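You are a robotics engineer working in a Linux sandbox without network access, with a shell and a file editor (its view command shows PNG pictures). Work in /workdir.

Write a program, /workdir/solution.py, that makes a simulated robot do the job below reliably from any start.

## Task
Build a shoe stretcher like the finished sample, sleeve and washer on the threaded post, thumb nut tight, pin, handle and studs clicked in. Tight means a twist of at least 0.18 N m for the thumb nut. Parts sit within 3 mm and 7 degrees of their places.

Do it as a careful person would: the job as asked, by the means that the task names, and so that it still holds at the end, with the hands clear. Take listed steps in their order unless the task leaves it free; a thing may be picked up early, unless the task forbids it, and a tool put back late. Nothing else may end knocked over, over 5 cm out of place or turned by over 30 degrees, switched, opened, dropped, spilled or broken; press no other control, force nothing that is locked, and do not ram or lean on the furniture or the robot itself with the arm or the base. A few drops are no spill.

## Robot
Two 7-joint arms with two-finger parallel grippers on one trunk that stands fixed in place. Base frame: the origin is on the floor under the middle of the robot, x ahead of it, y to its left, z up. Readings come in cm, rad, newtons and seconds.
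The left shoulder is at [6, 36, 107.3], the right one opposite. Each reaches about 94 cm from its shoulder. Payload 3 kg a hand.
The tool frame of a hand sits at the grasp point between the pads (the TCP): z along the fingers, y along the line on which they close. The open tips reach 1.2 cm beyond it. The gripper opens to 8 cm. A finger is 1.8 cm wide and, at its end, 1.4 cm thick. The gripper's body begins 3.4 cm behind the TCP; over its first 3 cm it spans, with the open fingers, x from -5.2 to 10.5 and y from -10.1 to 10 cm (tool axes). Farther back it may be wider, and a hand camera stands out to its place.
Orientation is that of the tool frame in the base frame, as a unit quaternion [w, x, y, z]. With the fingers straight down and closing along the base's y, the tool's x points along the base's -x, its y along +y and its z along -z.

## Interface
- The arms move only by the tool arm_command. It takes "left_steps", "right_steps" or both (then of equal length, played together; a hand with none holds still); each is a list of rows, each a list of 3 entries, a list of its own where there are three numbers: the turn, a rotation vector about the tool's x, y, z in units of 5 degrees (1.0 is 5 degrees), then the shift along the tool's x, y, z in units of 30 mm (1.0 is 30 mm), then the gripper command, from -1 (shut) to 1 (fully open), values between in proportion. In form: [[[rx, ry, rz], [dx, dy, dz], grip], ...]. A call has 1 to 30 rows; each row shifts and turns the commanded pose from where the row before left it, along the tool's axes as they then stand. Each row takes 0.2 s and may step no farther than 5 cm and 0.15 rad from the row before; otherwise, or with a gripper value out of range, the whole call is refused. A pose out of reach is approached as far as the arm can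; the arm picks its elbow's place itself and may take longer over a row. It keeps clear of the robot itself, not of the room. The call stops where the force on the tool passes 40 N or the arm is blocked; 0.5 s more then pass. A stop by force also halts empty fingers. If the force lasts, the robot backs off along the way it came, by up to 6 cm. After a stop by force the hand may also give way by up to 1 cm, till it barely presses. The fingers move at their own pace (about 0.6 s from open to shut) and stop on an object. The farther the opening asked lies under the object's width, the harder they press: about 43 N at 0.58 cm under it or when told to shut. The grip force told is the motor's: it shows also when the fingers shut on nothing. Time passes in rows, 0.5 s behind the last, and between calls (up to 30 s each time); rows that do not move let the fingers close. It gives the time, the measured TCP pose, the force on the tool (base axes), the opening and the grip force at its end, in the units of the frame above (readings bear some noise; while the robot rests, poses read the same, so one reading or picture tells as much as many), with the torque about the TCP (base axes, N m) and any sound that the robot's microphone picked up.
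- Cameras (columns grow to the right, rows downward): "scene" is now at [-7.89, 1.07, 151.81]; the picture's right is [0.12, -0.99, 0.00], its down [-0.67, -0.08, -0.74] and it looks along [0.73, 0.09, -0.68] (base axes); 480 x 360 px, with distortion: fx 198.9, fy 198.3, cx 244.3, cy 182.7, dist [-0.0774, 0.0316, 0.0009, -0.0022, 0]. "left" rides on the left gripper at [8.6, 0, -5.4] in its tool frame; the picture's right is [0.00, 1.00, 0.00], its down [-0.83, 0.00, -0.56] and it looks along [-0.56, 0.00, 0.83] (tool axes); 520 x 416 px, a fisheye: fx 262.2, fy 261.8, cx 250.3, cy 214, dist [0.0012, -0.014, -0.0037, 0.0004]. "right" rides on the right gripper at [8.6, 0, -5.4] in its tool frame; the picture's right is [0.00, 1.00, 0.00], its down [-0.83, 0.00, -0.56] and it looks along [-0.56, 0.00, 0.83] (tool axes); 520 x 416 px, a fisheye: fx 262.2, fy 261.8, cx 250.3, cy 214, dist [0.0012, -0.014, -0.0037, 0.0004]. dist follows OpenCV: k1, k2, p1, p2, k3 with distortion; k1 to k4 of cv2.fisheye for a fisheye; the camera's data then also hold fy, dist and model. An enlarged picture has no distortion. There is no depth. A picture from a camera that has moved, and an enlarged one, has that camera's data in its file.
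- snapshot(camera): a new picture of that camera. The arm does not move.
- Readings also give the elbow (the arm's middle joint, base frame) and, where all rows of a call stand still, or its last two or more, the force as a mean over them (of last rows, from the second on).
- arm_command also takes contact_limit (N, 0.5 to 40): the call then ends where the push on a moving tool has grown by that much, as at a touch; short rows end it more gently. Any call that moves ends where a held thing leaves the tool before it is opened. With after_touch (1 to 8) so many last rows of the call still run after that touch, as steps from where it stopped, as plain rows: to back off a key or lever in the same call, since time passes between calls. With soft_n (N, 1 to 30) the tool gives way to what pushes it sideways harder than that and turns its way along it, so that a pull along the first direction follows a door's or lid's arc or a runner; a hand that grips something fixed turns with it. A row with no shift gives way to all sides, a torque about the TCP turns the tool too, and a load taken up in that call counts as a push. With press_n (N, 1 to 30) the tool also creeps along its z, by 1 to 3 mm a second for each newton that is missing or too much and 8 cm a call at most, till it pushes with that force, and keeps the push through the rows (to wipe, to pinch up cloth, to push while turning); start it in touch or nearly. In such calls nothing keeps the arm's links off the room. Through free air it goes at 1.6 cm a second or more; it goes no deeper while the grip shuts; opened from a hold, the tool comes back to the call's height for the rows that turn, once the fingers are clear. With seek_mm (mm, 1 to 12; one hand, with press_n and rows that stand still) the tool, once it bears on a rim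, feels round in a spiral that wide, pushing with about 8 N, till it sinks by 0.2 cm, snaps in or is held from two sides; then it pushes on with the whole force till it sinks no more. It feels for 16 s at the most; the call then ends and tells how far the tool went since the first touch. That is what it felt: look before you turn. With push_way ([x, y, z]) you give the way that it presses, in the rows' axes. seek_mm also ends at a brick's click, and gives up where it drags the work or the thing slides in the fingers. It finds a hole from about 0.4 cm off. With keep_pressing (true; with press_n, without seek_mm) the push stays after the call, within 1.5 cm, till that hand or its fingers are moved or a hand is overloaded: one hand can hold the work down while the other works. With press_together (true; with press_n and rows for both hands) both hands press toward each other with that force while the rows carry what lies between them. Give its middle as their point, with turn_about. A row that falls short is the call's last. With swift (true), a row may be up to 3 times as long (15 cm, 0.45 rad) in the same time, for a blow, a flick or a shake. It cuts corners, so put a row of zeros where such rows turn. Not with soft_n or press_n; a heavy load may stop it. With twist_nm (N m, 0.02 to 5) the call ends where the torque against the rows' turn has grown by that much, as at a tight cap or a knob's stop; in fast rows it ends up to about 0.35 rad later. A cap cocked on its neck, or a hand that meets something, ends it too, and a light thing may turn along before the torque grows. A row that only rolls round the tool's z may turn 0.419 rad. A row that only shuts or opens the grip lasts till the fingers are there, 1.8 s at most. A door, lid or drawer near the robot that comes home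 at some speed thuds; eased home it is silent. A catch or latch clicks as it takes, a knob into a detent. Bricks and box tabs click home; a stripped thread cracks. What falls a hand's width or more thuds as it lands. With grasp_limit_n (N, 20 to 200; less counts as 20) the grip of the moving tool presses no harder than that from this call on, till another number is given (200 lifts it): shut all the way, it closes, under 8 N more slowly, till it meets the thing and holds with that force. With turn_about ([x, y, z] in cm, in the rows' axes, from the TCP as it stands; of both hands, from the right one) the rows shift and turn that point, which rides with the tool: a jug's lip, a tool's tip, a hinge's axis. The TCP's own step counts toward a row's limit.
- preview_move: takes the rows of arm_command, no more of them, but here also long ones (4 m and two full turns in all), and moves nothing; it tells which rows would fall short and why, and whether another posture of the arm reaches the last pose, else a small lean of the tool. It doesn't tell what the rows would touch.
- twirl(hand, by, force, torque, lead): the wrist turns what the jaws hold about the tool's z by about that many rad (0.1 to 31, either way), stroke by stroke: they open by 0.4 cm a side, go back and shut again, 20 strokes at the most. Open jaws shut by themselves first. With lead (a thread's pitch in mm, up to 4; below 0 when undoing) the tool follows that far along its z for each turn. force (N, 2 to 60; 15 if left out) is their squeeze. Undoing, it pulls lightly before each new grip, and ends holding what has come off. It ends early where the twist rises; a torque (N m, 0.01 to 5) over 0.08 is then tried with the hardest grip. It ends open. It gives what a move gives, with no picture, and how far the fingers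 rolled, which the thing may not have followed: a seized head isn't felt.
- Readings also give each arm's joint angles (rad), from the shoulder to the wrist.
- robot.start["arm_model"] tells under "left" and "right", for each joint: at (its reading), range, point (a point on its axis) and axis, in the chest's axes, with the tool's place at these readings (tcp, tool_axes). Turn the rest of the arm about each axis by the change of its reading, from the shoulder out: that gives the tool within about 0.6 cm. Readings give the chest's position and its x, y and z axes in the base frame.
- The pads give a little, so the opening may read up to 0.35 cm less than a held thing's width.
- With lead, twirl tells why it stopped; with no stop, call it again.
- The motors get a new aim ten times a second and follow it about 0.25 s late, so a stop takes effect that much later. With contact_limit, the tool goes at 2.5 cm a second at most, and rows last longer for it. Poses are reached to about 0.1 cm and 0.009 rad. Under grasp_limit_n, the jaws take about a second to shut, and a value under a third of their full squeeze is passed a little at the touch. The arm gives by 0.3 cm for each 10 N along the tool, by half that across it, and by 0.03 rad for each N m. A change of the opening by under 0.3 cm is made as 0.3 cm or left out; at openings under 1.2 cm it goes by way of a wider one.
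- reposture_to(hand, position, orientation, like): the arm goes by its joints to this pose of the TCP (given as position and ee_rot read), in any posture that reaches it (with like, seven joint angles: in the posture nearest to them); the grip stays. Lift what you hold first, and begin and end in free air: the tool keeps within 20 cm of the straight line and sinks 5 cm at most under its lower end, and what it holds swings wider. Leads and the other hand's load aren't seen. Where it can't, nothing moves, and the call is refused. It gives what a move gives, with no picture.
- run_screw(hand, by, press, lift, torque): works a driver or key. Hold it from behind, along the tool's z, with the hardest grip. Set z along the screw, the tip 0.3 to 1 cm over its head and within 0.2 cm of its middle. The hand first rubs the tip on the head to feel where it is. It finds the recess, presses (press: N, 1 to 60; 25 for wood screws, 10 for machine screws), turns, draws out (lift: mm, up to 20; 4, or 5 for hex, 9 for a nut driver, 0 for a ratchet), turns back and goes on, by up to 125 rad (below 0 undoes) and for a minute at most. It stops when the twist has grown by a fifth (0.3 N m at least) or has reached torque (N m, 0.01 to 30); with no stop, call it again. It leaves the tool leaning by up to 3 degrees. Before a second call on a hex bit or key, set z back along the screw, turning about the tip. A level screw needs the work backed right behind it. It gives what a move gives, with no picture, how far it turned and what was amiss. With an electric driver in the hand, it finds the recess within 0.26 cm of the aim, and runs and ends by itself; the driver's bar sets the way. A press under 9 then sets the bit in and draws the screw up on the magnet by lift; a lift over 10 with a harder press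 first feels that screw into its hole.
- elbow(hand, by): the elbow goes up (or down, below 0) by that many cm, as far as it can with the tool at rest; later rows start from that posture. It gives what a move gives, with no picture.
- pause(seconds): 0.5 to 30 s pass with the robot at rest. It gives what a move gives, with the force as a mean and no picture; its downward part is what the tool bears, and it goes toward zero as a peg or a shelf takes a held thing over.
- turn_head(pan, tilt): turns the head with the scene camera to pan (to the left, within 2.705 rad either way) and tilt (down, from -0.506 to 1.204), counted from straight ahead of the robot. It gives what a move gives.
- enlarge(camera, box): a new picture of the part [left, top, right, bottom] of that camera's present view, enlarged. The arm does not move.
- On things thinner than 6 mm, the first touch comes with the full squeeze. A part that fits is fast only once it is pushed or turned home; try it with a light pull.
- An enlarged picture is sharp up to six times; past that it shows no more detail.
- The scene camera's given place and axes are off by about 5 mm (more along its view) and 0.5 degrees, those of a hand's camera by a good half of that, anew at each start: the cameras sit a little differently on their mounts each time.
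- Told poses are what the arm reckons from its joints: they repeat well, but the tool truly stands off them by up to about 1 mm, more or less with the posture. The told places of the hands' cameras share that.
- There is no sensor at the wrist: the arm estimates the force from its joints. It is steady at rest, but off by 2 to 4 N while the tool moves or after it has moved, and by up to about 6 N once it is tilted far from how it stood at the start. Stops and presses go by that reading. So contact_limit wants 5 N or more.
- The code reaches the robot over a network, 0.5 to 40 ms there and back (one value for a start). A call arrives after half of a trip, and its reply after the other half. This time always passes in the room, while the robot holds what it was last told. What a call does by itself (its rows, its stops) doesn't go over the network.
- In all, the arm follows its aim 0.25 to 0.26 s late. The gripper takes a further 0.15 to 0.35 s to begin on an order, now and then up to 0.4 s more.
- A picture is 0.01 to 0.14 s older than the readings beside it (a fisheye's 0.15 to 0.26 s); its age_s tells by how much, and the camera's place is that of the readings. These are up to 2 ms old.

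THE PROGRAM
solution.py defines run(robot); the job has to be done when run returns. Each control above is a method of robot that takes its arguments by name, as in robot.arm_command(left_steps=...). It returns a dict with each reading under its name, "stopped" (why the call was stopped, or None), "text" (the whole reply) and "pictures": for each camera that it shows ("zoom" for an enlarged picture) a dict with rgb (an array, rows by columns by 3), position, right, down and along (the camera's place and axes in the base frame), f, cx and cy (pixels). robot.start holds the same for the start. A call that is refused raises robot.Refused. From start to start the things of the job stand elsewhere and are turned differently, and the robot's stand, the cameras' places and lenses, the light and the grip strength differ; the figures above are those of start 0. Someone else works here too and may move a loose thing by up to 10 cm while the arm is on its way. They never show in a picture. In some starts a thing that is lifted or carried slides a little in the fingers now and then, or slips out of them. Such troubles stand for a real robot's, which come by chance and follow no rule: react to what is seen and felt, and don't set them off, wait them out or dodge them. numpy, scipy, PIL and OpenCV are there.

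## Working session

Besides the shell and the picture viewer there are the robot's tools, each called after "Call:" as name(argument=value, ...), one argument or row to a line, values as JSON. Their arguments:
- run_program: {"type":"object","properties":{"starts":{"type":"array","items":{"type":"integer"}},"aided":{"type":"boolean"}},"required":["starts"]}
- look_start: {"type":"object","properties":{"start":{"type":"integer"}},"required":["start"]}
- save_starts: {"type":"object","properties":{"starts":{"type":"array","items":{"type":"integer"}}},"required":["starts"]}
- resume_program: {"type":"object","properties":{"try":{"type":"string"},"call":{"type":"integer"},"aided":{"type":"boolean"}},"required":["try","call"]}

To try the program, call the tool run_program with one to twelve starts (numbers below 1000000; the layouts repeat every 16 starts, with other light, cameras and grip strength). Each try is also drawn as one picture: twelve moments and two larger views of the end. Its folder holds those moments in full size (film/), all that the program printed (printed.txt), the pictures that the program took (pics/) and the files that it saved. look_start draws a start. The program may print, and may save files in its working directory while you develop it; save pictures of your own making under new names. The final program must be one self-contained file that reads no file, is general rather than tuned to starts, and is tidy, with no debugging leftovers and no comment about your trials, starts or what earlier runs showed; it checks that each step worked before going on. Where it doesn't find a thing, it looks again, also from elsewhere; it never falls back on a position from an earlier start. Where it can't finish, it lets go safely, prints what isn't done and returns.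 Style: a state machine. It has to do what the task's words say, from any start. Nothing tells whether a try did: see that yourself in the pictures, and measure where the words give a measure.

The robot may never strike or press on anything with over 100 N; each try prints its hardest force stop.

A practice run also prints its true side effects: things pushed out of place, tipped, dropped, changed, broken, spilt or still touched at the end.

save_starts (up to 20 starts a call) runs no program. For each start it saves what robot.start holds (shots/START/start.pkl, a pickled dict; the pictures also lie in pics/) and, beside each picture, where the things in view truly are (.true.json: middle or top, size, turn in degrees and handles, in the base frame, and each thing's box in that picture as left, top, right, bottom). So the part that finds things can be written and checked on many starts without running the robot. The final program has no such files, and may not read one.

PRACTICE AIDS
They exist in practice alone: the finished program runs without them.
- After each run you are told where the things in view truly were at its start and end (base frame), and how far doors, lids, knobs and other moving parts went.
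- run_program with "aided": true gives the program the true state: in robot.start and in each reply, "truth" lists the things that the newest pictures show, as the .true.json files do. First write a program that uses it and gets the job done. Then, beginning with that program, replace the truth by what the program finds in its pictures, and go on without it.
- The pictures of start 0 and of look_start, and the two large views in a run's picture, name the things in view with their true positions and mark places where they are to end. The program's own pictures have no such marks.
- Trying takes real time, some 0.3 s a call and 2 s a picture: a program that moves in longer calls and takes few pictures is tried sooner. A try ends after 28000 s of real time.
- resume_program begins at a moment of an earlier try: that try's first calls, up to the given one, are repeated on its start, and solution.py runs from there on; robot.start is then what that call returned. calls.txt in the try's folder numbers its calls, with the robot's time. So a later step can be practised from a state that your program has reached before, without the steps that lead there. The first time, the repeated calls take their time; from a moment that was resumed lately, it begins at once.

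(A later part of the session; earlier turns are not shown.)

```bash
cd /workdir && cat src/60_planner.py
```

```text
# ---------------------------------------------------------------- planning

# One thing taken and put: to a pose on the table, or with no goal to its seat.
Move = namedtuple("Move", "name arm grasp origin goal")

ROOMY, TIGHT = 1.4, 0.45   # how much wider than a thing the fingers may open
EXTRA_MOVE = 6.0


def strain(arm, tools):
    """How hard it is for an arm to reach each of the poses; endless where it cannot."""
    postures, ease = arm.chain.solve(tools)
    wrists = tools[:, :3, 3] - 21 * tools[:, :3, 2]
    other_hand = arm.parking[:2, 3] * (1, -1)
    room = np.minimum(np.linalg.norm(tools[:, :2, 3] - other_hand, axis=1),
                      np.linalg.norm(wrists[:, :2] - other_hand, axis=1))
    cost = 8 * np.maximum(0.3 - ease, 0) + 0.1 * np.abs(postures[:, 6] + 0.4)
    cost += 0.03 * np.maximum(65 - room, 0)
    return np.where((ease > 0.04) & (room > 28), cost, np.inf)


def can_press(kind, tools, seats):
    """Whether a part that is held so at these seats can be clicked in with the same grip."""
    true = np.abs(wrap(np.arctan2(seats[..., 1, 0], seats[..., 0, 0]), 2 * np.pi / kind.turns)) < 0.01
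    return true & (tools[..., 2, 2] < -0.68) & (kind.fastening == "click")


def track(name, site):
    """Points on a thing all along the last of its way to its place."""
    kind = KINDS[name]
    poses = [SAME] if name == "frame" else [
        kind.before_seat(distance) for distance in np.linspace(0, kind.entry + 1.0, 4)]
    return spread(site @ np.array(poses), kind.shape.points[::4]).reshape(-1, 3)


class Planner:
    """Chooses arms, grasps and places. Costs are arrays over arm, grasp and place."""

    def __init__(self, bench, arms):
        self.bench, self.arms = bench, arms
        self.site = None     # where the frame is still to be moved
        self.refused = []    # sites at which the work got stuck
        self.failed = []     # moves that went wrong

    @staticmethod
    def costs(arms, kind, holds, places, bodies, margin=0.0):
        """What it costs to have a hand in each grasp on a thing at each of the places."""
        size = len(holds), len(places)
        tools = (places @ np.array([hold.tool for hold in holds])[:, None]).reshape(-1, 4, 4)
        widths = np.repeat([hold.width for hold in holds], len(places))
        fits = [not touches(apply(hold.tool, HAND_POINTS), [(kind.shape, SAME)], 0.3).any()
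                for hold in holds]
        free = np.flatnonzero(np.repeat(fits, len(places))
                              & (np.abs(tools[:, 2, 1]) < 0.3) & (tools[:, 2, 2] < -0.2))
        free = free[~fingers_clash(tools[free], widths[free] + TIGHT, bodies, margin, stroke=TIGHT)]
        free = free[~clashes(spread(tools[free], HAND_POINTS), bodies, 0.7 + 3 * margin)]
        result = np.full((len(arms), len(tools)), np.inf)
        if len(free):
            cramped = fingers_clash(tools[free], widths[free] + ROOMY, bodies, room=0.2, stroke=ROOMY)
            camera_height = unit(CAMERA_MOUNT[:3, 3]) @ tools[free, 2, :3].T
            cost = cramped + np.arccos(np.minimum(-tools[free, 2, 2], 1))
            cost += 4 * np.maximum(0.5 - camera_height, 0)
            result[:, free] = [cost + strain(arm, tools[free]) for arm in arms]
        return result.reshape(len(arms), *size)

    def pick_costs(self, name, bodies=None):
        kind, place = KINDS[name], self.bench.place_of(name)
        bodies = bodies or self.bench.bodies(name) + placed(place, self.bench.group(name)[1:])
        costs = self.costs(self.arms, kind, kind.grasps, place @ kind.alike, bodies)
        tools = place @ kind.alike @ np.array([hold.tool for hold in kind.grasps])[:, None]
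        for move in self.failed:
            costs += 1.5 * (np.abs(tools - move.origin @ move.grasp.tool).max((2, 3)) < 0.4)
        idle = [apart(arm.pose, arm.parking)[0] < 3 for arm in self.arms]
        return costs + np.add.outer(0.4 * np.array(idle), [hold.cost for hold in kind.grasps])[..., None]

    def seat_costs(self, name, site, others, arms=None, holds=None, margin=0.0):
        """The poses in the frame's axes in which a part may be put on, and their costs."""
        kind, arms, holds = KINDS[name], arms or self.arms, holds or KINDS[name].grasps
        turns = AROUND if kind.fastening else kind.alike
        bodies = others + placed(site, assembly(name))

        def costs_at(distance):
            return self.costs(arms, kind, holds, site @ kind.before_seat(distance) @ turns, bodies, margin)

        costs = costs_at(0.0)
        seats = pose(kind.seat) @ turns
        if touches(track(name, site), others, 0.4 + 3 * margin).any():
            costs += np.inf
        elif kind.way[2]:
            costs = np.minimum(costs, costs_at(kind.loose) + 0.5)
        else:
            costs = np.maximum(costs, costs_at(kind.entry + 1.0))
        if kind.fastening == "click":
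            costs += 3.0 * ~can_press(kind, seats @ np.array([hold.tool for hold in holds])[:, None], seats)
        return seats, costs

    def nut_arms(self, site):
        """The arm on the toe's side, which turns the nut, and the one that holds the rail."""
        return self.arms if site[1, 1] > 0 else self.arms[::-1]

    def rail_costs(self, site, others):
        return self.costs(self.nut_arms(site)[1:], KINDS["frame"], RAIL_HOLDS, site[None],
                          others + [(TURNING_ROOM, site)]).ravel()

    def tightening_cost(self, site, others):
        nut = PARTS["nut"]
        turning = self.costs(self.nut_arms(site)[:1], nut, nut.grasps[:1],
                             site @ pose(nut.seat) @ AROUND[6:], others)
        return turning.max() + self.rail_costs(site, others).min()

    def tightening(self):
        """The move that takes the nut on its post, with the hand's camera over the toe."""
        nut, site = PARTS["nut"], self.bench.lying["frame"]
        if not np.isfinite(self.tightening_cost(site, self.bench.bodies("frame"))):
            return None
        origin = nearest(self.bench.place_of("nut") @ nut.alike, site @ AROUND[8])
        return Move("nut", self.nut_arms(site)[0], nut.grasps[0], origin, None)

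    def seat_for(self, name, arm):
        """The best of the poses in which the part that an arm holds may be put on."""
        hold = Grasp(inverse(arm.hold.pose), arm.gap, 0.0, False)
        for margin in (0.0, -0.12):
            seats, costs = self.seat_costs(name, self.bench.lying["frame"],
                                           self.bench.bodies(name, "frame"), [arm], [hold], margin)
            if np.isfinite(costs.min()):
                return seats[costs.argmin()]
        raise Setback(f"the {name} cannot be put on as it is held")

    def goal_costs(self, name, site, others):
        if name == "frame":
            return self.costs(self.arms, KINDS[name], KINDS[name].grasps, site[None], others)
        return self.seat_costs(name, site, others)[1]

    def in_the_way(self, name, site):
        """The loose parts that lie where a thing has to go."""
        points, later = track(name, site), list(KINDS)[list(KINDS).index(name) + 1:]
        return [other for other in later if other in self.bench.lying
                and touches(points, [(KINDS[other].shape, self.bench.lying[other])], 0.8).any()]

    def spots(self, step):
        """Points all over the known part of the table."""
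        (x0, y0), (x1, y1) = self.bench.extent
        return apply(self.bench.lying["sample"], box(np.arange(x0, x1, step), np.arange(y0, y1, 2), [0]))

    def on_table(self, clouds):
        local = apply(inverse(self.bench.lying["sample"]), clouds)[..., :2]
        return in_box(local, *self.bench.extent).all(-1)

    def overreach(self, points):
        """How far the points lie beyond the easy reach of both arms."""
        return sum(np.maximum(np.linalg.norm((points - arm.chain.shoulder)[..., :2], axis=-1) - 74, 0)
                   for arm in self.arms)

    def other_sites(self, count):
        """Promising poses for the frame, with room for the whole stretcher."""
        bench, here = self.bench, self.bench.lying["frame"]
        yaws = yaw_of(bench.lying["sample"]) + np.radians([0, 8, -8, 180])
        sites = np.array([flat(*point, yaw) for point in self.spots(1.0) for yaw in yaws])
        sites = sites[self.on_table(spread(sites, box((-4, 4), (-19, 7), [0])))]
        zones = spread(sites, WORK_ZONE)
        free = ~clashes(zones, bench.bodies("frame", *PARTS), 0.6)
        sites, zones = sites[free], zones[free]
        rough = (0.5 * self.overreach(sites[:, :3, 3]) + 0.1 * self.overreach(zones.mean(1))
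                 + 0.05 * np.linalg.norm((sites - here)[:, :3, 3], axis=1)
                 + 2.0 * np.linalg.norm((sites - here)[:, :3, 0], axis=1))
        for name in PARTS.keys() & bench.lying.keys():
            rough += 2.0 * clashes(zones, [(PARTS[name].shape, bench.lying[name])], 0.6)
        for site in self.refused:
            rough += 20 * (np.linalg.norm((sites - site)[:, :3, 3], axis=1) < 3)
        sites = sites[np.argsort(rough)]
        return distinct(sites, np.hstack([sites[:, :2, 3] * (2, 1), 8 * sites[:, :2, 0]]), 5.0, count)

    def choose_site(self):
        """Leaves the frame where it is, unless the job is much easier with it elsewhere."""
        bench, here = self.bench, self.bench.lying["frame"]
        fixed = bench.bodies("frame", *PARTS)
        picks = {name: self.pick_costs(name).min(2) for name in ("frame", *PARTS) if name in bench.lying}

        def effort(site, enough):
            total = 0.0 if "heel" in bench.fitted else min(self.tightening_cost(site, fixed), 300)
            blockers = set()
            for name in list(picks)[site is here:]:
                put = self.goal_costs(name, site, fixed).min(2)
                relay = picks[name].min() + put.min() + EXTRA_MOVE * (1 if KINDS[name].spare else 50)
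                total += min((picks[name] + put).min(), relay, put.min() + 50, 300)
                blockers.update(self.in_the_way(name, site))
                if total > enough:
                    break
            return total + EXTRA_MOVE * len(blockers)

        self.site, least = None, effort(here, np.inf)
        note("site here %.1f" % least)  #DEV
        if least > 2 * EXTRA_MOVE + 2.0 * len(picks):
            for site in self.other_sites(10):
                extra = 2 * EXTRA_MOVE + 2 * apart(here, site)[1]
                total = extra + effort(site, least - extra)
                note("site", site[:2, 3], round(np.degrees(yaw_of(site))), "%.1f" % total)  #DEV
                if total < least:
                    self.site, least = site, total

    def frame_goal(self):
        return self.bench.lying["frame"] if self.site is None else self.site

    def move_for(self, name, picks, puts, goal):
        """The cheapest move, from the costs of picking and those of putting by arm and grasp."""
        total = picks + puts[..., None]
        arm, hold, alike = np.unravel_index(total.argmin(), total.shape)
        if not np.isfinite(total.min()):
            return None
        kind = KINDS[name]
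        return Move(name, self.arms[arm], kind.grasps[hold],
                    self.bench.place_of(name) @ kind.alike[alike], goal)

    def regrip(self, name):
        """The move that takes a part where it sits on the frame, to turn it true and bring it home."""
        kind, bench = KINDS[name], self.bench
        seats, puts = self.seat_costs(name, bench.lying["frame"], bench.bodies("frame"))
        costs = self.pick_costs(name)
        for k, start in enumerate(bench.fitted[name] @ kind.alike):
            end = nearest(pose(kind.seat) @ kind.alike, start)
            passed = [apart(start, T)[1] + apart(T, end)[1] < apart(start, end)[1] + 0.3 for T in seats]
            costs[..., k] += puts[..., passed].max(2)
        return self.move_for(name, costs, np.zeros(puts.shape[:2]), None)

    def free_places(self, name, resting, bodies):
        """For a few handy spots on the table, the ways in which a resting part has room there."""
        kind, spots = KINDS[name], self.spots(2.0)
        turns = (AROUND[:12 // kind.turns if abs(resting[2, 2]) > 0.99 else 12]
                 @ pose(-apply(resting, kind.shape.middle) * (1, 1, 0)))
        moves = np.array([pose(spot) @ turns for spot in spots])
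        footprint = apply(resting, kind.shape.points) * (1, 1, 0) + Z * 1.1
        outlines = spread(moves.reshape(-1, 4, 4), distinct(footprint, footprint, 0.8, 60))
        free = (self.on_table(outlines) & ~clashes(outlines, bodies, 1.0)).reshape(moves.shape[:2])
        rank = (self.overreach(spots) - 2 * free.mean(1)
                + 0.2 * np.linalg.norm(spots - self.bench.place_of(name)[:3, 3], axis=1)
                + 0.1 * np.linalg.norm(spots - self.frame_goal()[:3, 3], axis=1)
                + 2 * clashes(spots[:, None] + lathe([(2.2, 1.1), (3.5, 1.1)]), bodies, 0.8))
        order = np.argsort(np.where(free.any(1), rank, np.inf))[:free.any(1).sum()]
        return [moves[k][free[k]] for k in distinct(order, spots[order], 5.0, 8)]

    def aside(self, name, later, keep_clear=()):
        """The move that lays a part down elsewhere, given what it costs to put it on later."""
        kind, others, picks = KINDS[name], self.bench.bodies(name), self.pick_costs(name)
        later = later + [hold.cost for hold in kind.grasps]
        bodies = [*others, *keep_clear, (WORK_ROOM, self.frame_goal())]

        def totals(places, known):
            """Adds to the known costs by arm and grasp those at the places."""
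            useful = np.flatnonzero(np.isfinite(known).any(0))
            result = np.full((*known.shape, len(places), kind.turns), np.inf)
            result[:, useful] = self.costs(
                self.arms, kind, [kind.grasps[k] for k in useful],
                (places[:, None] @ kind.alike).reshape(-1, 4, 4), others).reshape(result[:, useful].shape)
            return result + known[..., None, None]

        least, best = np.inf, None
        for let_go, resting in kind.landings if np.isfinite(picks.min() + later.min()) else ():
            for moves in self.free_places(name, resting, bodies):
                way = np.linalg.norm((moves - self.bench.place_of(name))[:, :3, 3], axis=1)
                onward = totals(moves @ resting, later).min((0, 1, 3)) + 0.04 * way
                total = totals(moves @ let_go, picks.min(2)) + onward[:, None]
                if total.min() < least:
                    arm, hold, k, j = np.unravel_index(total.argmin(), total.shape)
                    least, best = total.min(), Move(
                        name, self.arms[arm], kind.grasps[hold],
                        self.bench.place_of(name) @ kind.alike[picks[arm, hold].argmin()],
                        tuple(moves[k] @ T @ kind.alike[j] for T in (let_go, resting)))
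        return best

    def drag(self, name):
        """The move that slides a part under the fingertips to where it can be gripped."""
        kind, place, others = KINDS[name], self.bench.lying[name], self.bench.bodies(name)
        points = apply(place, kind.shape.points[::2])
        x, y, top = points[points[:, 2] > points[:, 2].max() - 0.15].mean(0)
        presses = grasps(0.0, (x, y), top, range(0, 360, 15), (0, -28, 35), place)
        points[:, 2] = np.maximum(points[:, 2], TABLE) + 0.1
        shifts = np.array([pose(shift) for shift in lathe([(2, 0), (3.5, 0), (5.5, 0)], sides=16)])
        swept = np.hstack([points + share * shifts[:, None, :3, 3] for share in np.linspace(0.25, 1.1, 5)])
        shifts = shifts[~clashes(swept, others, -0.05) & self.on_table(spread(shifts, points))]
        ends = np.array([place, *(shifts @ place)])
        total = self.costs(self.arms, kind, presses, ends, others)
        total += total[..., :1] + 0.2 * np.linalg.norm((ends - place)[:, :3, 3], axis=1)
        total += [self.costs(self.arms, kind, kind.grasps, T @ kind.alike, others).min() for T in ends]
        arm, press, end = np.unravel_index(total.argmin(), total.shape)
        return Move(name, self.arms[arm], presses[press], place, (ends[end],) * 2) if end else None

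    def clear_away(self, name, keep_clear=()):
        """The move that gets a loose part out of the way."""
        later = self.goal_costs(name, self.frame_goal(), self.bench.bodies("frame", *PARTS)).min(2)
        return self.aside(name, np.minimum(later, 1.5 * EXTRA_MOVE), keep_clear)

    def own_move(self, name):
        """The move that brings a thing where it belongs, or to where one more move can."""
        if name in self.bench.fitted:
            return self.tightening() if name == "nut" else self.regrip(name)
        site = self.frame_goal()
        puts = self.goal_costs(name, site, self.bench.bodies(name, "frame")).min(2)
        if name == "frame":
            return self.move_for(name, self.pick_costs(name), puts, (site, site))
        later = np.minimum(puts, puts.min() + EXTRA_MOVE) if KINDS[name].fallen(self.bench.lying[name]) else puts
        return self.move_for(name, self.pick_costs(name), puts, None) or self.aside(name, later)

    def make_room(self, name, plan):
        """The move that takes away a loose part which alone spoils a plan for a thing."""
        bench = self.bench
        ends = [bench.place_of(name), self.frame_goal() @ pose(KINDS[name].seat or (0, 0, 0))]
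        gaps = {other: min(apart(T, bench.lying[other])[0] for T in ends) for other in PARTS
                if other != name and other in bench.lying and PARTS[other].spare}
        for other in sorted(gaps, key=gaps.get)[:4]:
            place = bench.lying.pop(other)
            helps = plan(name)
            bench.lying[other] = place
            if helps and (move := self.clear_away(other, [(HAND_ROOM, T) for T in ends])):
                return move
        return None

    def stranded(self, name):
        """Whether the growing stretcher will shut a loose part in."""
        bodies = self.bench.bodies("frame", *PARTS) + placed(self.frame_goal(), assembly(name))
        return not np.isfinite(self.pick_costs(name, bodies).min())

    def options(self, part):
        """Moves that may help to put a part on, the best first; None for those that fail."""
        bench, name = self.bench, part if self.site is None else "frame"
        for other in PARTS:
            if other in bench.lying and PARTS[other].spare and self.stranded(other):
                yield self.clear_away(other)
        for other in self.in_the_way(name, self.frame_goal()):
            yield self.clear_away(other) or self.make_room(other, self.clear_away) or self.drag(other)
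            return
        yield self.own_move(name) or self.make_room(name, self.own_move)
        if name in PARTS and name in bench.lying:
            yield self.drag(name)

    def next_move(self, part):
        """The move that best helps to put a part on, or None."""
        for _ in range(3):
            if move := next(filter(None, self.options(part)), None):
                return move
            self.refused.append(self.frame_goal())
            self.choose_site()
        if part in self.bench.lying:
            return self.clear_away(part, [(PARTS[part].shape, self.bench.lying[part])])
        return None
```

```bash
cd /workdir && cat src/80_job.py
```

```text
# ---------------------------------------------------------------- the job

ATTEMPTS = 12                 # moves and searches allowed for one part
SURVEY_SHIFTS = ((0, 0, 0), (-5, -9, -3), (-2, 8, 3), (-9, 0, 2))
# Where to try next, along the tool's x and y, when a part lands on a rim.
NUDGES = ((0, 0), (0.17, 0), (-0.17, 0), (0, 0.16), (0, -0.16), (0.33, 0), (-0.33, 0),
          (0.18, 0.16), (-0.18, -0.16), (0.18, -0.16), (-0.18, 0.16))
TIGHT_TWIST, LEAST_TWIST = 0.35, 0.24
PITCH_MM, SEATED = 1.0, 0.16


def twist_told(stop):
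    """The twist at which a twirl ended, from the reason that it gives."""
    if slipped := re.search(r"at about ([\d.]+) N m", stop or ""):
        return float(slipped[1])
    return TIGHT_TWIST if "rose to the torque" in (stop or "") else 0.0


class Job:
    """The state machine. Each state is a method that returns the next one."""

    def __init__(self, robot):
        readings = dict(robot.start)
        self.arms = [Arm(robot, side, readings) for side in ("left", "right")]
        self.bench = Bench()
        self.planner = Planner(self.bench, self.arms)
        self.todo, self.attempts = list(PARTS), 0
        self.shifts = itertools.cycle(SURVEY_SHIFTS)
        self.move = None       # the move under way
        self.frame = None      # the frame's pose as the working hand last saw it
        self.seat = None       # where in the frame's axes the held part is to go
        self.helper = None     # the arm that holds the rail
        self.nut_tight = False

    def run(self):
        state = self.begin
        while state:
            note("==", state.__name__)  #DEV
            try:
                state = state()
            except Setback as setback:
                print(f"{state.__name__}: {setback}")
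                note("SETBACK", setback)  #DEV
                self.attempts += 1
                state = self.recover if self.attempts < ATTEMPTS else self.finish

    # ---- states

    def begin(self):
        for arm in self.arms:
            arm.calibrate()
        return self.find_sample

    def find_sample(self):
        """Looks from high up for the sample, which tells where the work lies."""
        self.work_with(self.arms[0])
        for y, x in itertools.product((18, 32, 4), (60, 46, 72)):
            self.arm.travel(pose((x, y, TABLE + 32)) @ DOWN, [])
            if Search(self.bench, [self.arm]).find("sample", 0.72):
                return self.survey
        raise Setback("the sample is not to be seen")

    def survey(self):
        """Looks over the table with both hands, each time from other places."""
        bench, shift = self.bench, next(self.shifts)
        for arm in sorted(self.arms, key=lambda arm: arm is not self.arm):
            x, y, z = bench.lying["sample"][:3, 3] + (-14, -1.5 if arm.side == "left" else -45.5, 24)
            arm.opening = WIDEST
            arm.travel(pose(np.add((min(x, 76), y, z), shift)) @ DOWN, bench.bodies())
            if not arm.calibrated:
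                arm.calibrate()
        first = bench.extent is None and self.attempts < 2
        needed = KINDS if first else ("frame", self.todo[0], self.move and self.move.name)
        if missing := Search(bench, self.arms).renew(needed):
            raise Setback("not found: " + ", ".join(missing))
        if bench.extent is None:
            bench.measure_extent()
            self.planner.choose_site()
        return self.choose

    def choose(self):
        self.attempts += 1
        if not self.todo or self.attempts > ATTEMPTS:
            return self.finish
        part = self.todo[0]
        if part not in self.bench.lying and part not in self.bench.fitted:
            return self.survey
        move = self.planner.next_move(part)
        if move is None:
            raise Setback(f"there is no way to put the {part} on")
        self.move = move
        note("plan", move.name, move.arm.side, "grasp", next((i for i, g in enumerate(self.kind.grasps) if g is move.grasp), -1), "cost 0", "to", move.goal and move.goal[0][:3, 3])  #DEV
        self.work_with(move.arm)
        return self.fetch

    def fetch(self):
        """Looks closely at a thing and takes hold of it."""
        name, arm, grasp, expected, goal = self.move
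        bench, points = self.bench, apply(expected, KINDS[name].shape.points[::3])
        arm.opening = grasp.width and self.free_opening(expected @ grasp.tool, grasp.width)
        hover = arm.lifted(expected @ grasp.tool, points[:, 2].max() + 0.8)
        pictures = self.observe(hover, self.frame_points(expected, 5.0) if name in bench.fitted else points)
        if name in bench.fitted:
            self.seat = nearest(pose(self.kind.seat) @ self.kind.alike, inverse(bench.lying["frame"]) @ expected)
            self.locate_frame(pictures, points.mean(0))
        seen = self.locate(name, expected, pictures)
        if apart(seen @ grasp.tool, expected @ grasp.tool)[0] > 0.8:
            return self.choose
        self.move = self.move._replace(origin=seen)
        if not grasp.width:
            return self.drag
        if name == "nut" and name in bench.fitted:
            return self.steady
        self.take(seen)
        if name in bench.fitted:
            return self.insert if self.kind.way[2] else self.slide
        return self.present if goal is None else self.set_down

    def drag(self):
        """Slides a part that cannot be gripped to a freer place, under the shut fingertips."""
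        name, arm, grasp, origin, (goal, _) = self.move
        arm.settle(raised(origin @ grasp.tool, 0.6), 0.08)
        arm.feel(raised(origin @ grasp.tool, -0.4))
        arm.bear_down(7, arm.pose, arm.pose, pose((goal - origin)[:3, 3] * (1, 1, 0)) @ arm.pose, step=0.35)
        arm.move(arm.lifted(arm.pose, CLEAR), step=1.2)
        self.bench.lying[name] = goal
        return self.survey

    def set_down(self):
        let_go, resting = self.move.goal
        self.put(let_go)
        self.bench.lying[self.move.name] = resting
        if self.move.name == "frame":
            self.planner.site = None
        self.locate(self.move.name, resting, [self.arm.zoom(apply(resting, self.kind.shape.corners))])
        return self.choose

    def present(self):
        """Brings the held part to the frame and looks closely at both."""
        kind, arm = self.kind, self.arm
        self.frame = self.bench.lying["frame"]
        self.seat = self.planner.seat_for(self.move.name, arm)
        entrance = self.frame @ kind.before_seat(kind.entry / 2)
        hover = arm.lifted(self.tool_at(kind.entry + 1.0), TABLE + 0.4)
        self.locate_frame(self.observe(hover, self.frame_points(entrance, 4.5)), entrance[:3, 3])
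        self.look_in_hand(0.03)
        return self.insert if kind.way[2] else self.slide

    def insert(self):
        """Lowers the held part onto its pegs or into its hole."""
        kind, arm = self.kind, self.arm
        self.bench.fit(self.move.name, self.seat)
        for nudge in NUDGES:
            aside = pose(nudge @ np.array([np.cross(Z, arm.pose[:3, 1]), arm.pose[:3, 1]]))
            arm.settle(aside @ self.tool_at(min(self.way_left, kind.entry + 0.25)))
            depth = self.free_depth()
            note("  aligned", (inverse(self.frame @ self.seat) @ arm.pose @ arm.hold.pose)[:3, 3], "depth %.2f" % depth)  #DEV
            touched = arm.feel(aside @ self.tool_at(depth - 0.05))
            note("  down", (inverse(self.frame @ self.seat) @ arm.pose @ arm.hold.pose)[:3, 3], arm.force)  #DEV
            engaged = self.way_left < kind.loose + 0.1
            if engaged and can_press(kind, arm.pose, self.seat):
                return self.press
            if touched:
                arm.let_up()
            if engaged:
                return self.release
            arm.move(raised(arm.pose, 0.35), step=0.3)
            self.look_in_hand(0.03)
        raise Setback(f"the {self.move.name} does not go on")

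    def slide(self):
        """Pushes the held part along the rail up to the stop, just above the table."""
        arm = self.arm
        self.bench.fit(self.move.name, self.seat)
        arm.settle(raised(self.tool_at(min(self.way_left, self.kind.entry + 0.4)), 0.05))
        for lift in (0.05, 0.15, -0.02):
            arm.feel(raised(self.tool_at(-0.25), lift), step=0.35)
            note("  slid", (inverse(self.frame @ self.seat) @ arm.pose @ arm.hold.pose)[:3, 3], arm.force)  #DEV
            if self.way_left < 0.05:
                return self.release
        raise Setback(f"the {self.move.name} does not slide home")

    def press(self):
        """Presses the held part in till it clicks."""
        for force in (16, 25):
            self.arm.bear_down(force, *[self.arm.pose] * 8)
            note("  pressed", force, "%.2f" % self.way_left, self.arm.force)  #DEV
            if self.fastened:
                break
        self.arm.let_up()
        return self.release if self.fastened else self.push

    def push(self):
        """Pushes a part in with shut fingertips, where it slid in the grip."""
        arm = self.arm
        self.let_go()
        arm.grip(0)
        tip = (0.85 * np.clip(-8 * arm.pose[2, 0], -1, 1), 0, 1.2)
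        top = apply(self.frame @ self.seat, Z * (self.kind.shape.high[2] - 0.1))
        target = pose(top - apply(arm.pose, tip)) @ arm.pose
        arm.settle(raised(target, min(arm.pose[2, 3] - target[2, 3], 1.5)))
        arm.feel(target)
        arm.bear_down(29, *[arm.pose] * 10)
        arm.let_up()
        arm.move(arm.lifted(arm.pose, CLEAR))
        return self.check

    def steady(self):
        """The other hand takes hold of the rail's end, so that the frame cannot turn."""
        bench, site = self.bench, self.bench.lying["frame"]
        helper = self.helper = self.planner.nut_arms(site)[1]
        grasp = RAIL_HOLDS[self.planner.rail_costs(site, bench.bodies("frame")).argmin()]
        helper.opening = grasp.width + ROOMY
        helper.travel(raised(site @ grasp.tool, 2.2), bench.bodies() + [(TURNING_ROOM, site)])
        picture = helper.zoom(self.frame_points(helper.pose, 8.0))
        fit = Fit([(picture, assembly("nut"), picture.hand + bench.bodies("frame"))], site,
                  helper.pose[:3, 3], freedom((0.3, 0.3, 0.03), (0.1, 0.1, 1.5)))
        note("  rail sup %.2f seen %.2f" % (fit.support, fit.seen), (fit.pose @ grasp.tool - site @ grasp.tool)[:3, 3])  #DEV
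        show("rail", fit.sights, fit.pose)  #DEV
        tool = (fit.pose if fit.support > 0.5 else site) @ grasp.tool
        helper.settle(raised(tool, 1.4), 0.08)
        helper.settle(tool, 0.08)
        helper.grip(0)
        if abs(helper.gap - grasp.width) > 0.4:
            raise Setback("the fingers did not close on the rail")
        return self.tighten

    def tighten(self):
        """Starts the nut on its thread, runs it down, and turns it till it has held the twist three times."""
        arm, start = self.arm, self.arm.pose
        self.grip_nut(start)
        arm.bear_down(8, *[arm.pose] * 3)
        arm.bear_down(8, arm.pose @ turn(Z * np.pi / 2), twist_nm=TIGHT_TWIST)
        arm.let_up()
        self.grip_nut_anew(start)
        heights, held = [self.way_left], 0
        while held < 3:
            if len(heights) > 14 or (len(heights) > 3 and heights[-1] > max(heights[-3] - 0.1, SEATED)):
                raise Setback("the nut does not get tight")
            turns, squeeze = (1, 45) if heights[-1] < SEATED / 2 else (2, 20)
            arm.hold = None
            stop = arm.call("twirl", hand=arm.side, by=2 * np.pi * turns, lead=PITCH_MM,
                            force=squeeze, torque=TIGHT_TWIST)
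            self.grip_nut_anew(start)
            heights.append(self.way_left)
            held += heights[-1] < SEATED and twist_told(stop) >= LEAST_TWIST
            note("  twist %.2f nut left %.2f" % (twist_told(stop), self.way_left), "frame", self.frame[:3, 3], "%.1f" % np.degrees(yaw_of(self.frame)), "tcp", arm.pose[:3, 3])  #DEV
        self.nut_tight = True
        return self.release

    def release(self):
        self.let_go()
        self.free_helper()
        return self.check if self.fastened else self.choose

    def check(self):
        """Sees whether the part sits where it belongs."""
        name, kind = self.move.name, self.kind
        expected = self.frame @ self.seat
        pictures = [self.arm.zoom(self.frame_points(expected @ pose(kind.shape.middle), 6.0))]
        self.locate_frame(pictures, expected[:3, 3])
        expected = self.frame @ self.seat
        seen = self.locate(name, expected, pictures, kind.leeway(
            expected, 0.04 + 0.2 * np.abs(kind.way), (0.7, 0.7, 12 if name == "nut" else 2), self.frame))
        left = kind.way_left(inverse(self.frame) @ seen)
        askew = apart(seen, expected)[1] if kind.turns < 12 else angle_between(seen[:3, 2], Z)
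        note("CHECK", name, "left %.2f askew %.1f" % (left, np.degrees(askew)), self.fastened)  #DEV
        if left < 0.2 and askew < np.radians(5.5) and self.fastened:
            self.bench.fit(name, self.seat)
            self.todo.remove(name)
            self.attempts = 0
            for arm in self.arms:
                arm.heard = ""
        return self.choose

    def recover(self):
        if self.move:
            self.planner.failed.append(self.move)
        self.free_hand()
        return self.survey if "sample" in self.bench.lying else self.find_sample

    def finish(self):
        with contextlib.suppress(Setback):
            self.free_hand()
        for arm in sorted(self.arms, key=lambda arm: arm is not self.arm):
            with contextlib.suppress(Setback):
                arm.travel(arm.parking, self.bench.bodies())
        print("Not done: " + ", ".join(self.todo) if self.todo else "The shoe stretcher is built.")

    # ---- the move under way

    @property
    def kind(self):
        return KINDS[self.move.name]

    @property
    def way_left(self):
        return self.kind.way_left(inverse(self.frame) @ self.arm.pose @ self.arm.hold.pose)

    @property
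    def fastened(self):
        if self.kind.fastening == "click":
            return any(word in arm.heard for arm in self.arms for word in ("snap", "click"))
        return self.kind.fastening is None or self.nut_tight

    def tool_at(self, distance):
        """The tool's pose that has the held part at a distance before its seat."""
        return (self.frame @ pose(np.multiply(self.kind.way, distance)) @ self.seat
                @ inverse(self.arm.hold.pose))

    def free_depth(self):
        """How near to its seat the hand can bring the held part."""
        depths, bodies = np.linspace(0, self.kind.loose, 7), self.bench.bodies(self.move.name)
        tools = np.array([self.tool_at(depth - 0.2) for depth in depths])
        blocked = clashes(spread(tools, HAND_POINTS), bodies, 0.3)
        blocked |= fingers_clash(tools, np.full(7, self.arm.gap + TIGHT), bodies, stroke=TIGHT - 0.2)
        return depths[min(blocked.sum(), 6)]

    def free_opening(self, tool, width):
        """The widest useful opening for which the fingers have room."""
        openings = width + np.array([TIGHT, 0.7, 1.0, ROOMY])
        blocked = fingers_clash(np.array([raised(tool, 0.15)] * 4), openings + 0.3,
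                                self.bench.bodies(self.move.name))
        return min(openings[max(3 - blocked.sum(), 0)], WIDEST)

    # ---- looking

    def frame_points(self, place, reach):
        """Points on the frame and its parts near a place."""
        points = np.vstack([apply(T, shape.points[::3])
                            for shape, T in placed(self.frame, self.bench.group("frame"))])
        return points[np.linalg.norm(points[:, :2] - place[:2, 3], axis=1) < reach]

    def vantage(self, hover, points):
        """A pose near another from which the camera sees the points well, at a new angle."""
        arm, middle = self.arm, points.mean(0)
        tools = np.array([pose(shift) @ arm.lifted(hover, CLEAR)
                          for shift in lathe([(3, 0), (6, 0), (9, 0)], sides=8)])
        tools = tools[np.isfinite(strain(arm, tools))
                      & ~clashes(spread(tools, HAND_POINTS), self.bench.bodies(), 2.0)
                      & ~clashes(spread(tools, arm.tip_points()), self.bench.bodies(), 0.5)]

        def worth(T):
            picture = arm.aim(arm.lens, T)
            sight = picture.camera[:3, 3] - middle
            parallax = angle_between(sight, (hover @ arm.mount)[:3, 3] - middle)
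            return shown(picture, points[::3], []) ** 2 * (min(parallax, 0.7) + unit(sight)[2])

        return max(tools, key=worth, default=arm.lifted(hover, CLEAR))

    def observe(self, hover, points):
        """Goes to a pose by way of a second view, with a picture of the points from each."""
        pictures = []
        for T in (self.vantage(hover, points), hover):
            self.arm.travel(T, self.bench.bodies(self.move.name if self.arm.hold else None))
            pictures.append(self.arm.zoom(points))
        return pictures

    def locate(self, name, expected, pictures, usual=None):
        """Finds a thing near where it is expected, and notes it on the bench."""
        bench, kind = self.bench, KINDS[name]
        sights = [(picture, bench.group(name), picture.hand + bench.bodies(name)) for picture in pictures]
        if usual is None:
            usual = (kind.leeway(expected, 0.2, 3) if name in bench.fitted
                     else kind.resting_leeway(expected, 0.3, 0.1))
        fit = best_fit(sights, expected, apply(expected, kind.shape.middle), usual,
                       kind.leeway(expected, 0.6, min(7, 30 / kind.shape.radius)))
        if kind.twin is not None and name in bench.lying and fit.support < 0.93:
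            other = Fit(sights, fit.pose @ kind.twin, fit.pivot, usual)
            if other.support > fit.support:
                fit, expected = other, expected @ kind.twin
        note("  see", name, "sup %.2f seen %.2f" % (fit.support, fit.seen), fit.pose[:3, 3], "moved", (fit.pose - expected)[:3, 3], np.degrees(rotvec(fit.pose @ inverse(expected))).round(1))  #DEV
        show("see_" + name, sights, fit.pose)  #DEV
        if fit.support < 0.52:
            bench.unfit(name, expected)
            raise Setback(f"the {name} is not where it was expected")
        if name in bench.fitted:
            bench.fit(name, inverse(self.frame) @ fit.pose)
        else:
            bench.record(name, fit.pose, expected)
        return fit.pose

    def locate_frame(self, pictures, pivot):
        """Finds the frame, with the parts that are done, near where it last was."""
        bench, kind, expected = self.bench, KINDS["frame"], self.bench.lying["frame"]
        others = bench.bodies("frame", self.move.name)
        if self.move.name in bench.fitted:
            others.append((self.kind.shape, bench.place_of(self.move.name)))
        sights = [(picture, assembly(self.todo[0]), picture.hand + picture.load + others)
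                  for picture in pictures]
        guess = expected if len(pictures) > 1 else self.frame
        rise = 0.1 if len(pictures) > 1 else 0.01
        fit = best_fit(sights, guess, pivot, kind.leeway(guess, (0.25, 0.25, rise), (0.15, 0.15, 1.5)),
                       kind.leeway(guess, (0.9, 0.9, rise), (0.15, 0.15, 7)))
        note("  frame sup %.2f seen %.2f" % (fit.support, fit.seen), fit.pose[:3, 3], "moved", (fit.pose - guess)[:3, 3], np.degrees(rotvec(fit.pose @ inverse(guess))).round(1))  #DEV
        show("frame", sights, fit.pose)  #DEV
        if fit.support < 0.56:
            raise Setback("the frame is not where it was")
        self.frame = fit.pose
        bench.lying["frame"] = flat(*fit.pose[:2, 3], TABLE, yaw_of(fit.pose))

    def look_in_hand(self, doubt):
        """Sees how the held thing sits in the fingers, unless something hides it; it may have slid."""
        arm, kind, hold = self.arm, self.kind, self.arm.hold
        picture = arm.zoom(apply(arm.pose @ hold.pose, kind.shape.corners), margin=16)
        tool, guess, others = picture.tool, picture.tool @ hold.pose, self.bench.bodies(self.move.name)
        if hidden(apply(guess, kind.shape.points[::5]), picture.camera[:3, 3], others).mean() > 0.6:
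            return
        sights = [(picture, hold.group, picture.hand + others)]
        fit = best_fit(sights, guess, apply(tool, Z * PAD_MIDDLE),
                       kind.leeway(guess, (doubt, doubt, 0.03), 20 * doubt, tool),
                       kind.leeway(guess, (0.35, 0.08, 0.35), (2, 8, 3), tool))
        note("  in hand sup %.2f seen %.2f" % (fit.support, fit.seen), "moved", (inverse(tool) @ fit.pose - hold.pose)[:3, 3], np.degrees(rotvec(inverse(tool) @ fit.pose @ inverse(hold.pose))).round(1), "gap", arm.gap)  #DEV
        show("hand", sights, fit.pose)  #DEV
        if fit.support < 0.42:
            raise Setback(f"the {self.move.name} does not sit in the fingers as it should")
        hold.pose = inverse(tool) @ fit.pose

    # ---- handling

    def work_with(self, arm):
        """Gets the other arm out of the way."""
        for other in self.arms:
            if other is not arm and apart(other.pose, other.parking)[0] > 3:
                other.travel(other.parking, self.bench.bodies())
        self.arm = arm

    def take(self, place):
        """Comes down on a thing and grips it."""
        arm, grasp = self.arm, self.move.grasp
        tool = place @ grasp.tool
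        arm.settle(raised(tool, arm.pose[2, 3] - tool[2, 3]), 0.08)
        arm.feel(raised(tool, -0.15 * grasp.shallow), step=0.15 if grasp.shallow else 0.3)
        if arm.pose[2, 3] > tool[2, 3] + 0.3:
            raise Setback(f"the fingers met something above the {self.move.name}")
        self.close_on(place)
        self.look_in_hand(0.08)

    def close_on(self, place):
        """Shuts the fingers, which centre the thing and square it between them."""
        arm, grasp = self.arm, self.move.grasp
        arm.grip(0)
        if not -0.55 < arm.gap - grasp.width < 0.4 or arm.gap < 0.15:
            raise Setback(f"the fingers did not close on the {self.move.name}")
        off = inverse(arm.pose) @ place @ grasp.tool
        note("  closed, off", off[:3, 3], "gap", arm.gap, "of", grasp.width, arm.readings[arm.side + "_finger_force"])  #DEV
        arm.hold = Hold(self.bench.group(self.move.name), pose(off[:3, 3] * (1, 0, 1))
                        @ turn(rotvec(off) * Y) @ inverse(grasp.tool), arm.gap)

    def put(self, place):
        """Sets the held thing down gently and lets go."""
        arm = self.arm
        above = max(TABLE + 3.0 - apply(place, self.kind.shape.corners)[:, 2].min(), 1.0)
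        arm.travel(raised(place, above) @ inverse(arm.hold.pose), self.bench.bodies(self.move.name))
        with contextlib.suppress(Setback):
            self.look_in_hand(0.03)
        tool = place @ inverse(arm.hold.pose)
        arm.settle(raised(tool, above - 0.4))
        arm.feel(raised(tool, -0.05), step=0.2)
        self.let_go()

    def let_go(self):
        """Opens the fingers as far as there is room and draws the hand up."""
        arm = self.arm
        arm.hold = None
        arm.grip(self.free_opening(arm.pose, arm.gap + 0.08))
        arm.move(arm.lifted(arm.pose, CLEAR), step=1.2)

    def free_helper(self):
        helper, self.helper = self.helper, None
        if helper:
            helper.grip(RAIL_HOLDS[0].width + ROOMY)
            helper.travel(helper.parking, self.bench.bodies())

    def free_hand(self):
        """Empties the working hand safely and raises it."""
        arm = self.arm
        self.free_helper()
        if arm.hold:
            name, origin = self.move.name, self.move.origin
            engaged = name in self.bench.fitted and self.way_left < self.kind.entry - 0.3
            if not engaged and apart(arm.pose @ arm.hold.pose, origin)[0] > 0.5:
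                self.bench.unfit(name, origin)
                self.put(origin)
        if arm.opening == 0:
            self.let_go()
        arm.move(arm.lifted(arm.pose, CLEAR), step=1.2)

    # ---- the nut

    def grip_nut(self, start):
        """Sees how far down the nut is, and grips it by the two flats that suit the start pose."""
        arm, grasp = self.arm, self.move.grasp
        pictures = [arm.zoom(self.frame_points(self.frame, 3.5))]
        self.locate_frame(pictures, self.frame[:3, 3])
        seen = self.locate("nut", self.frame @ self.bench.fitted["nut"], pictures,
                           freedom((0.03, 0.03, 0.2), (0.5, 0.5, 10)))
        level = flat(*seen[:2, 3], max(seen[2, 3], self.frame[2, 3] + self.kind.seat[2]), yaw_of(seen))
        place = nearest(level @ self.kind.alike, start @ inverse(grasp.tool))
        arm.settle(place @ grasp.tool, 0.06)
        self.close_on(place)

    def grip_nut_anew(self, start):
        """Opens, rolls the hand back to the start pose and grips the nut again."""
        arm, grasp = self.arm, self.move.grasp
        arm.hold = None
        arm.grip(grasp.width + ROOMY)
        felt = inverse(self.frame) @ arm.pose @ inverse(grasp.tool)
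        self.bench.fit("nut", flat(0, 0, felt[2, 3], yaw_of(felt)))
        arm.move(pose(arm.pose[:3, 3] + Z * 0.3, start[:3, :3]))
        self.grip_nut(start)


def run(robot):
    Job(robot).run()
```

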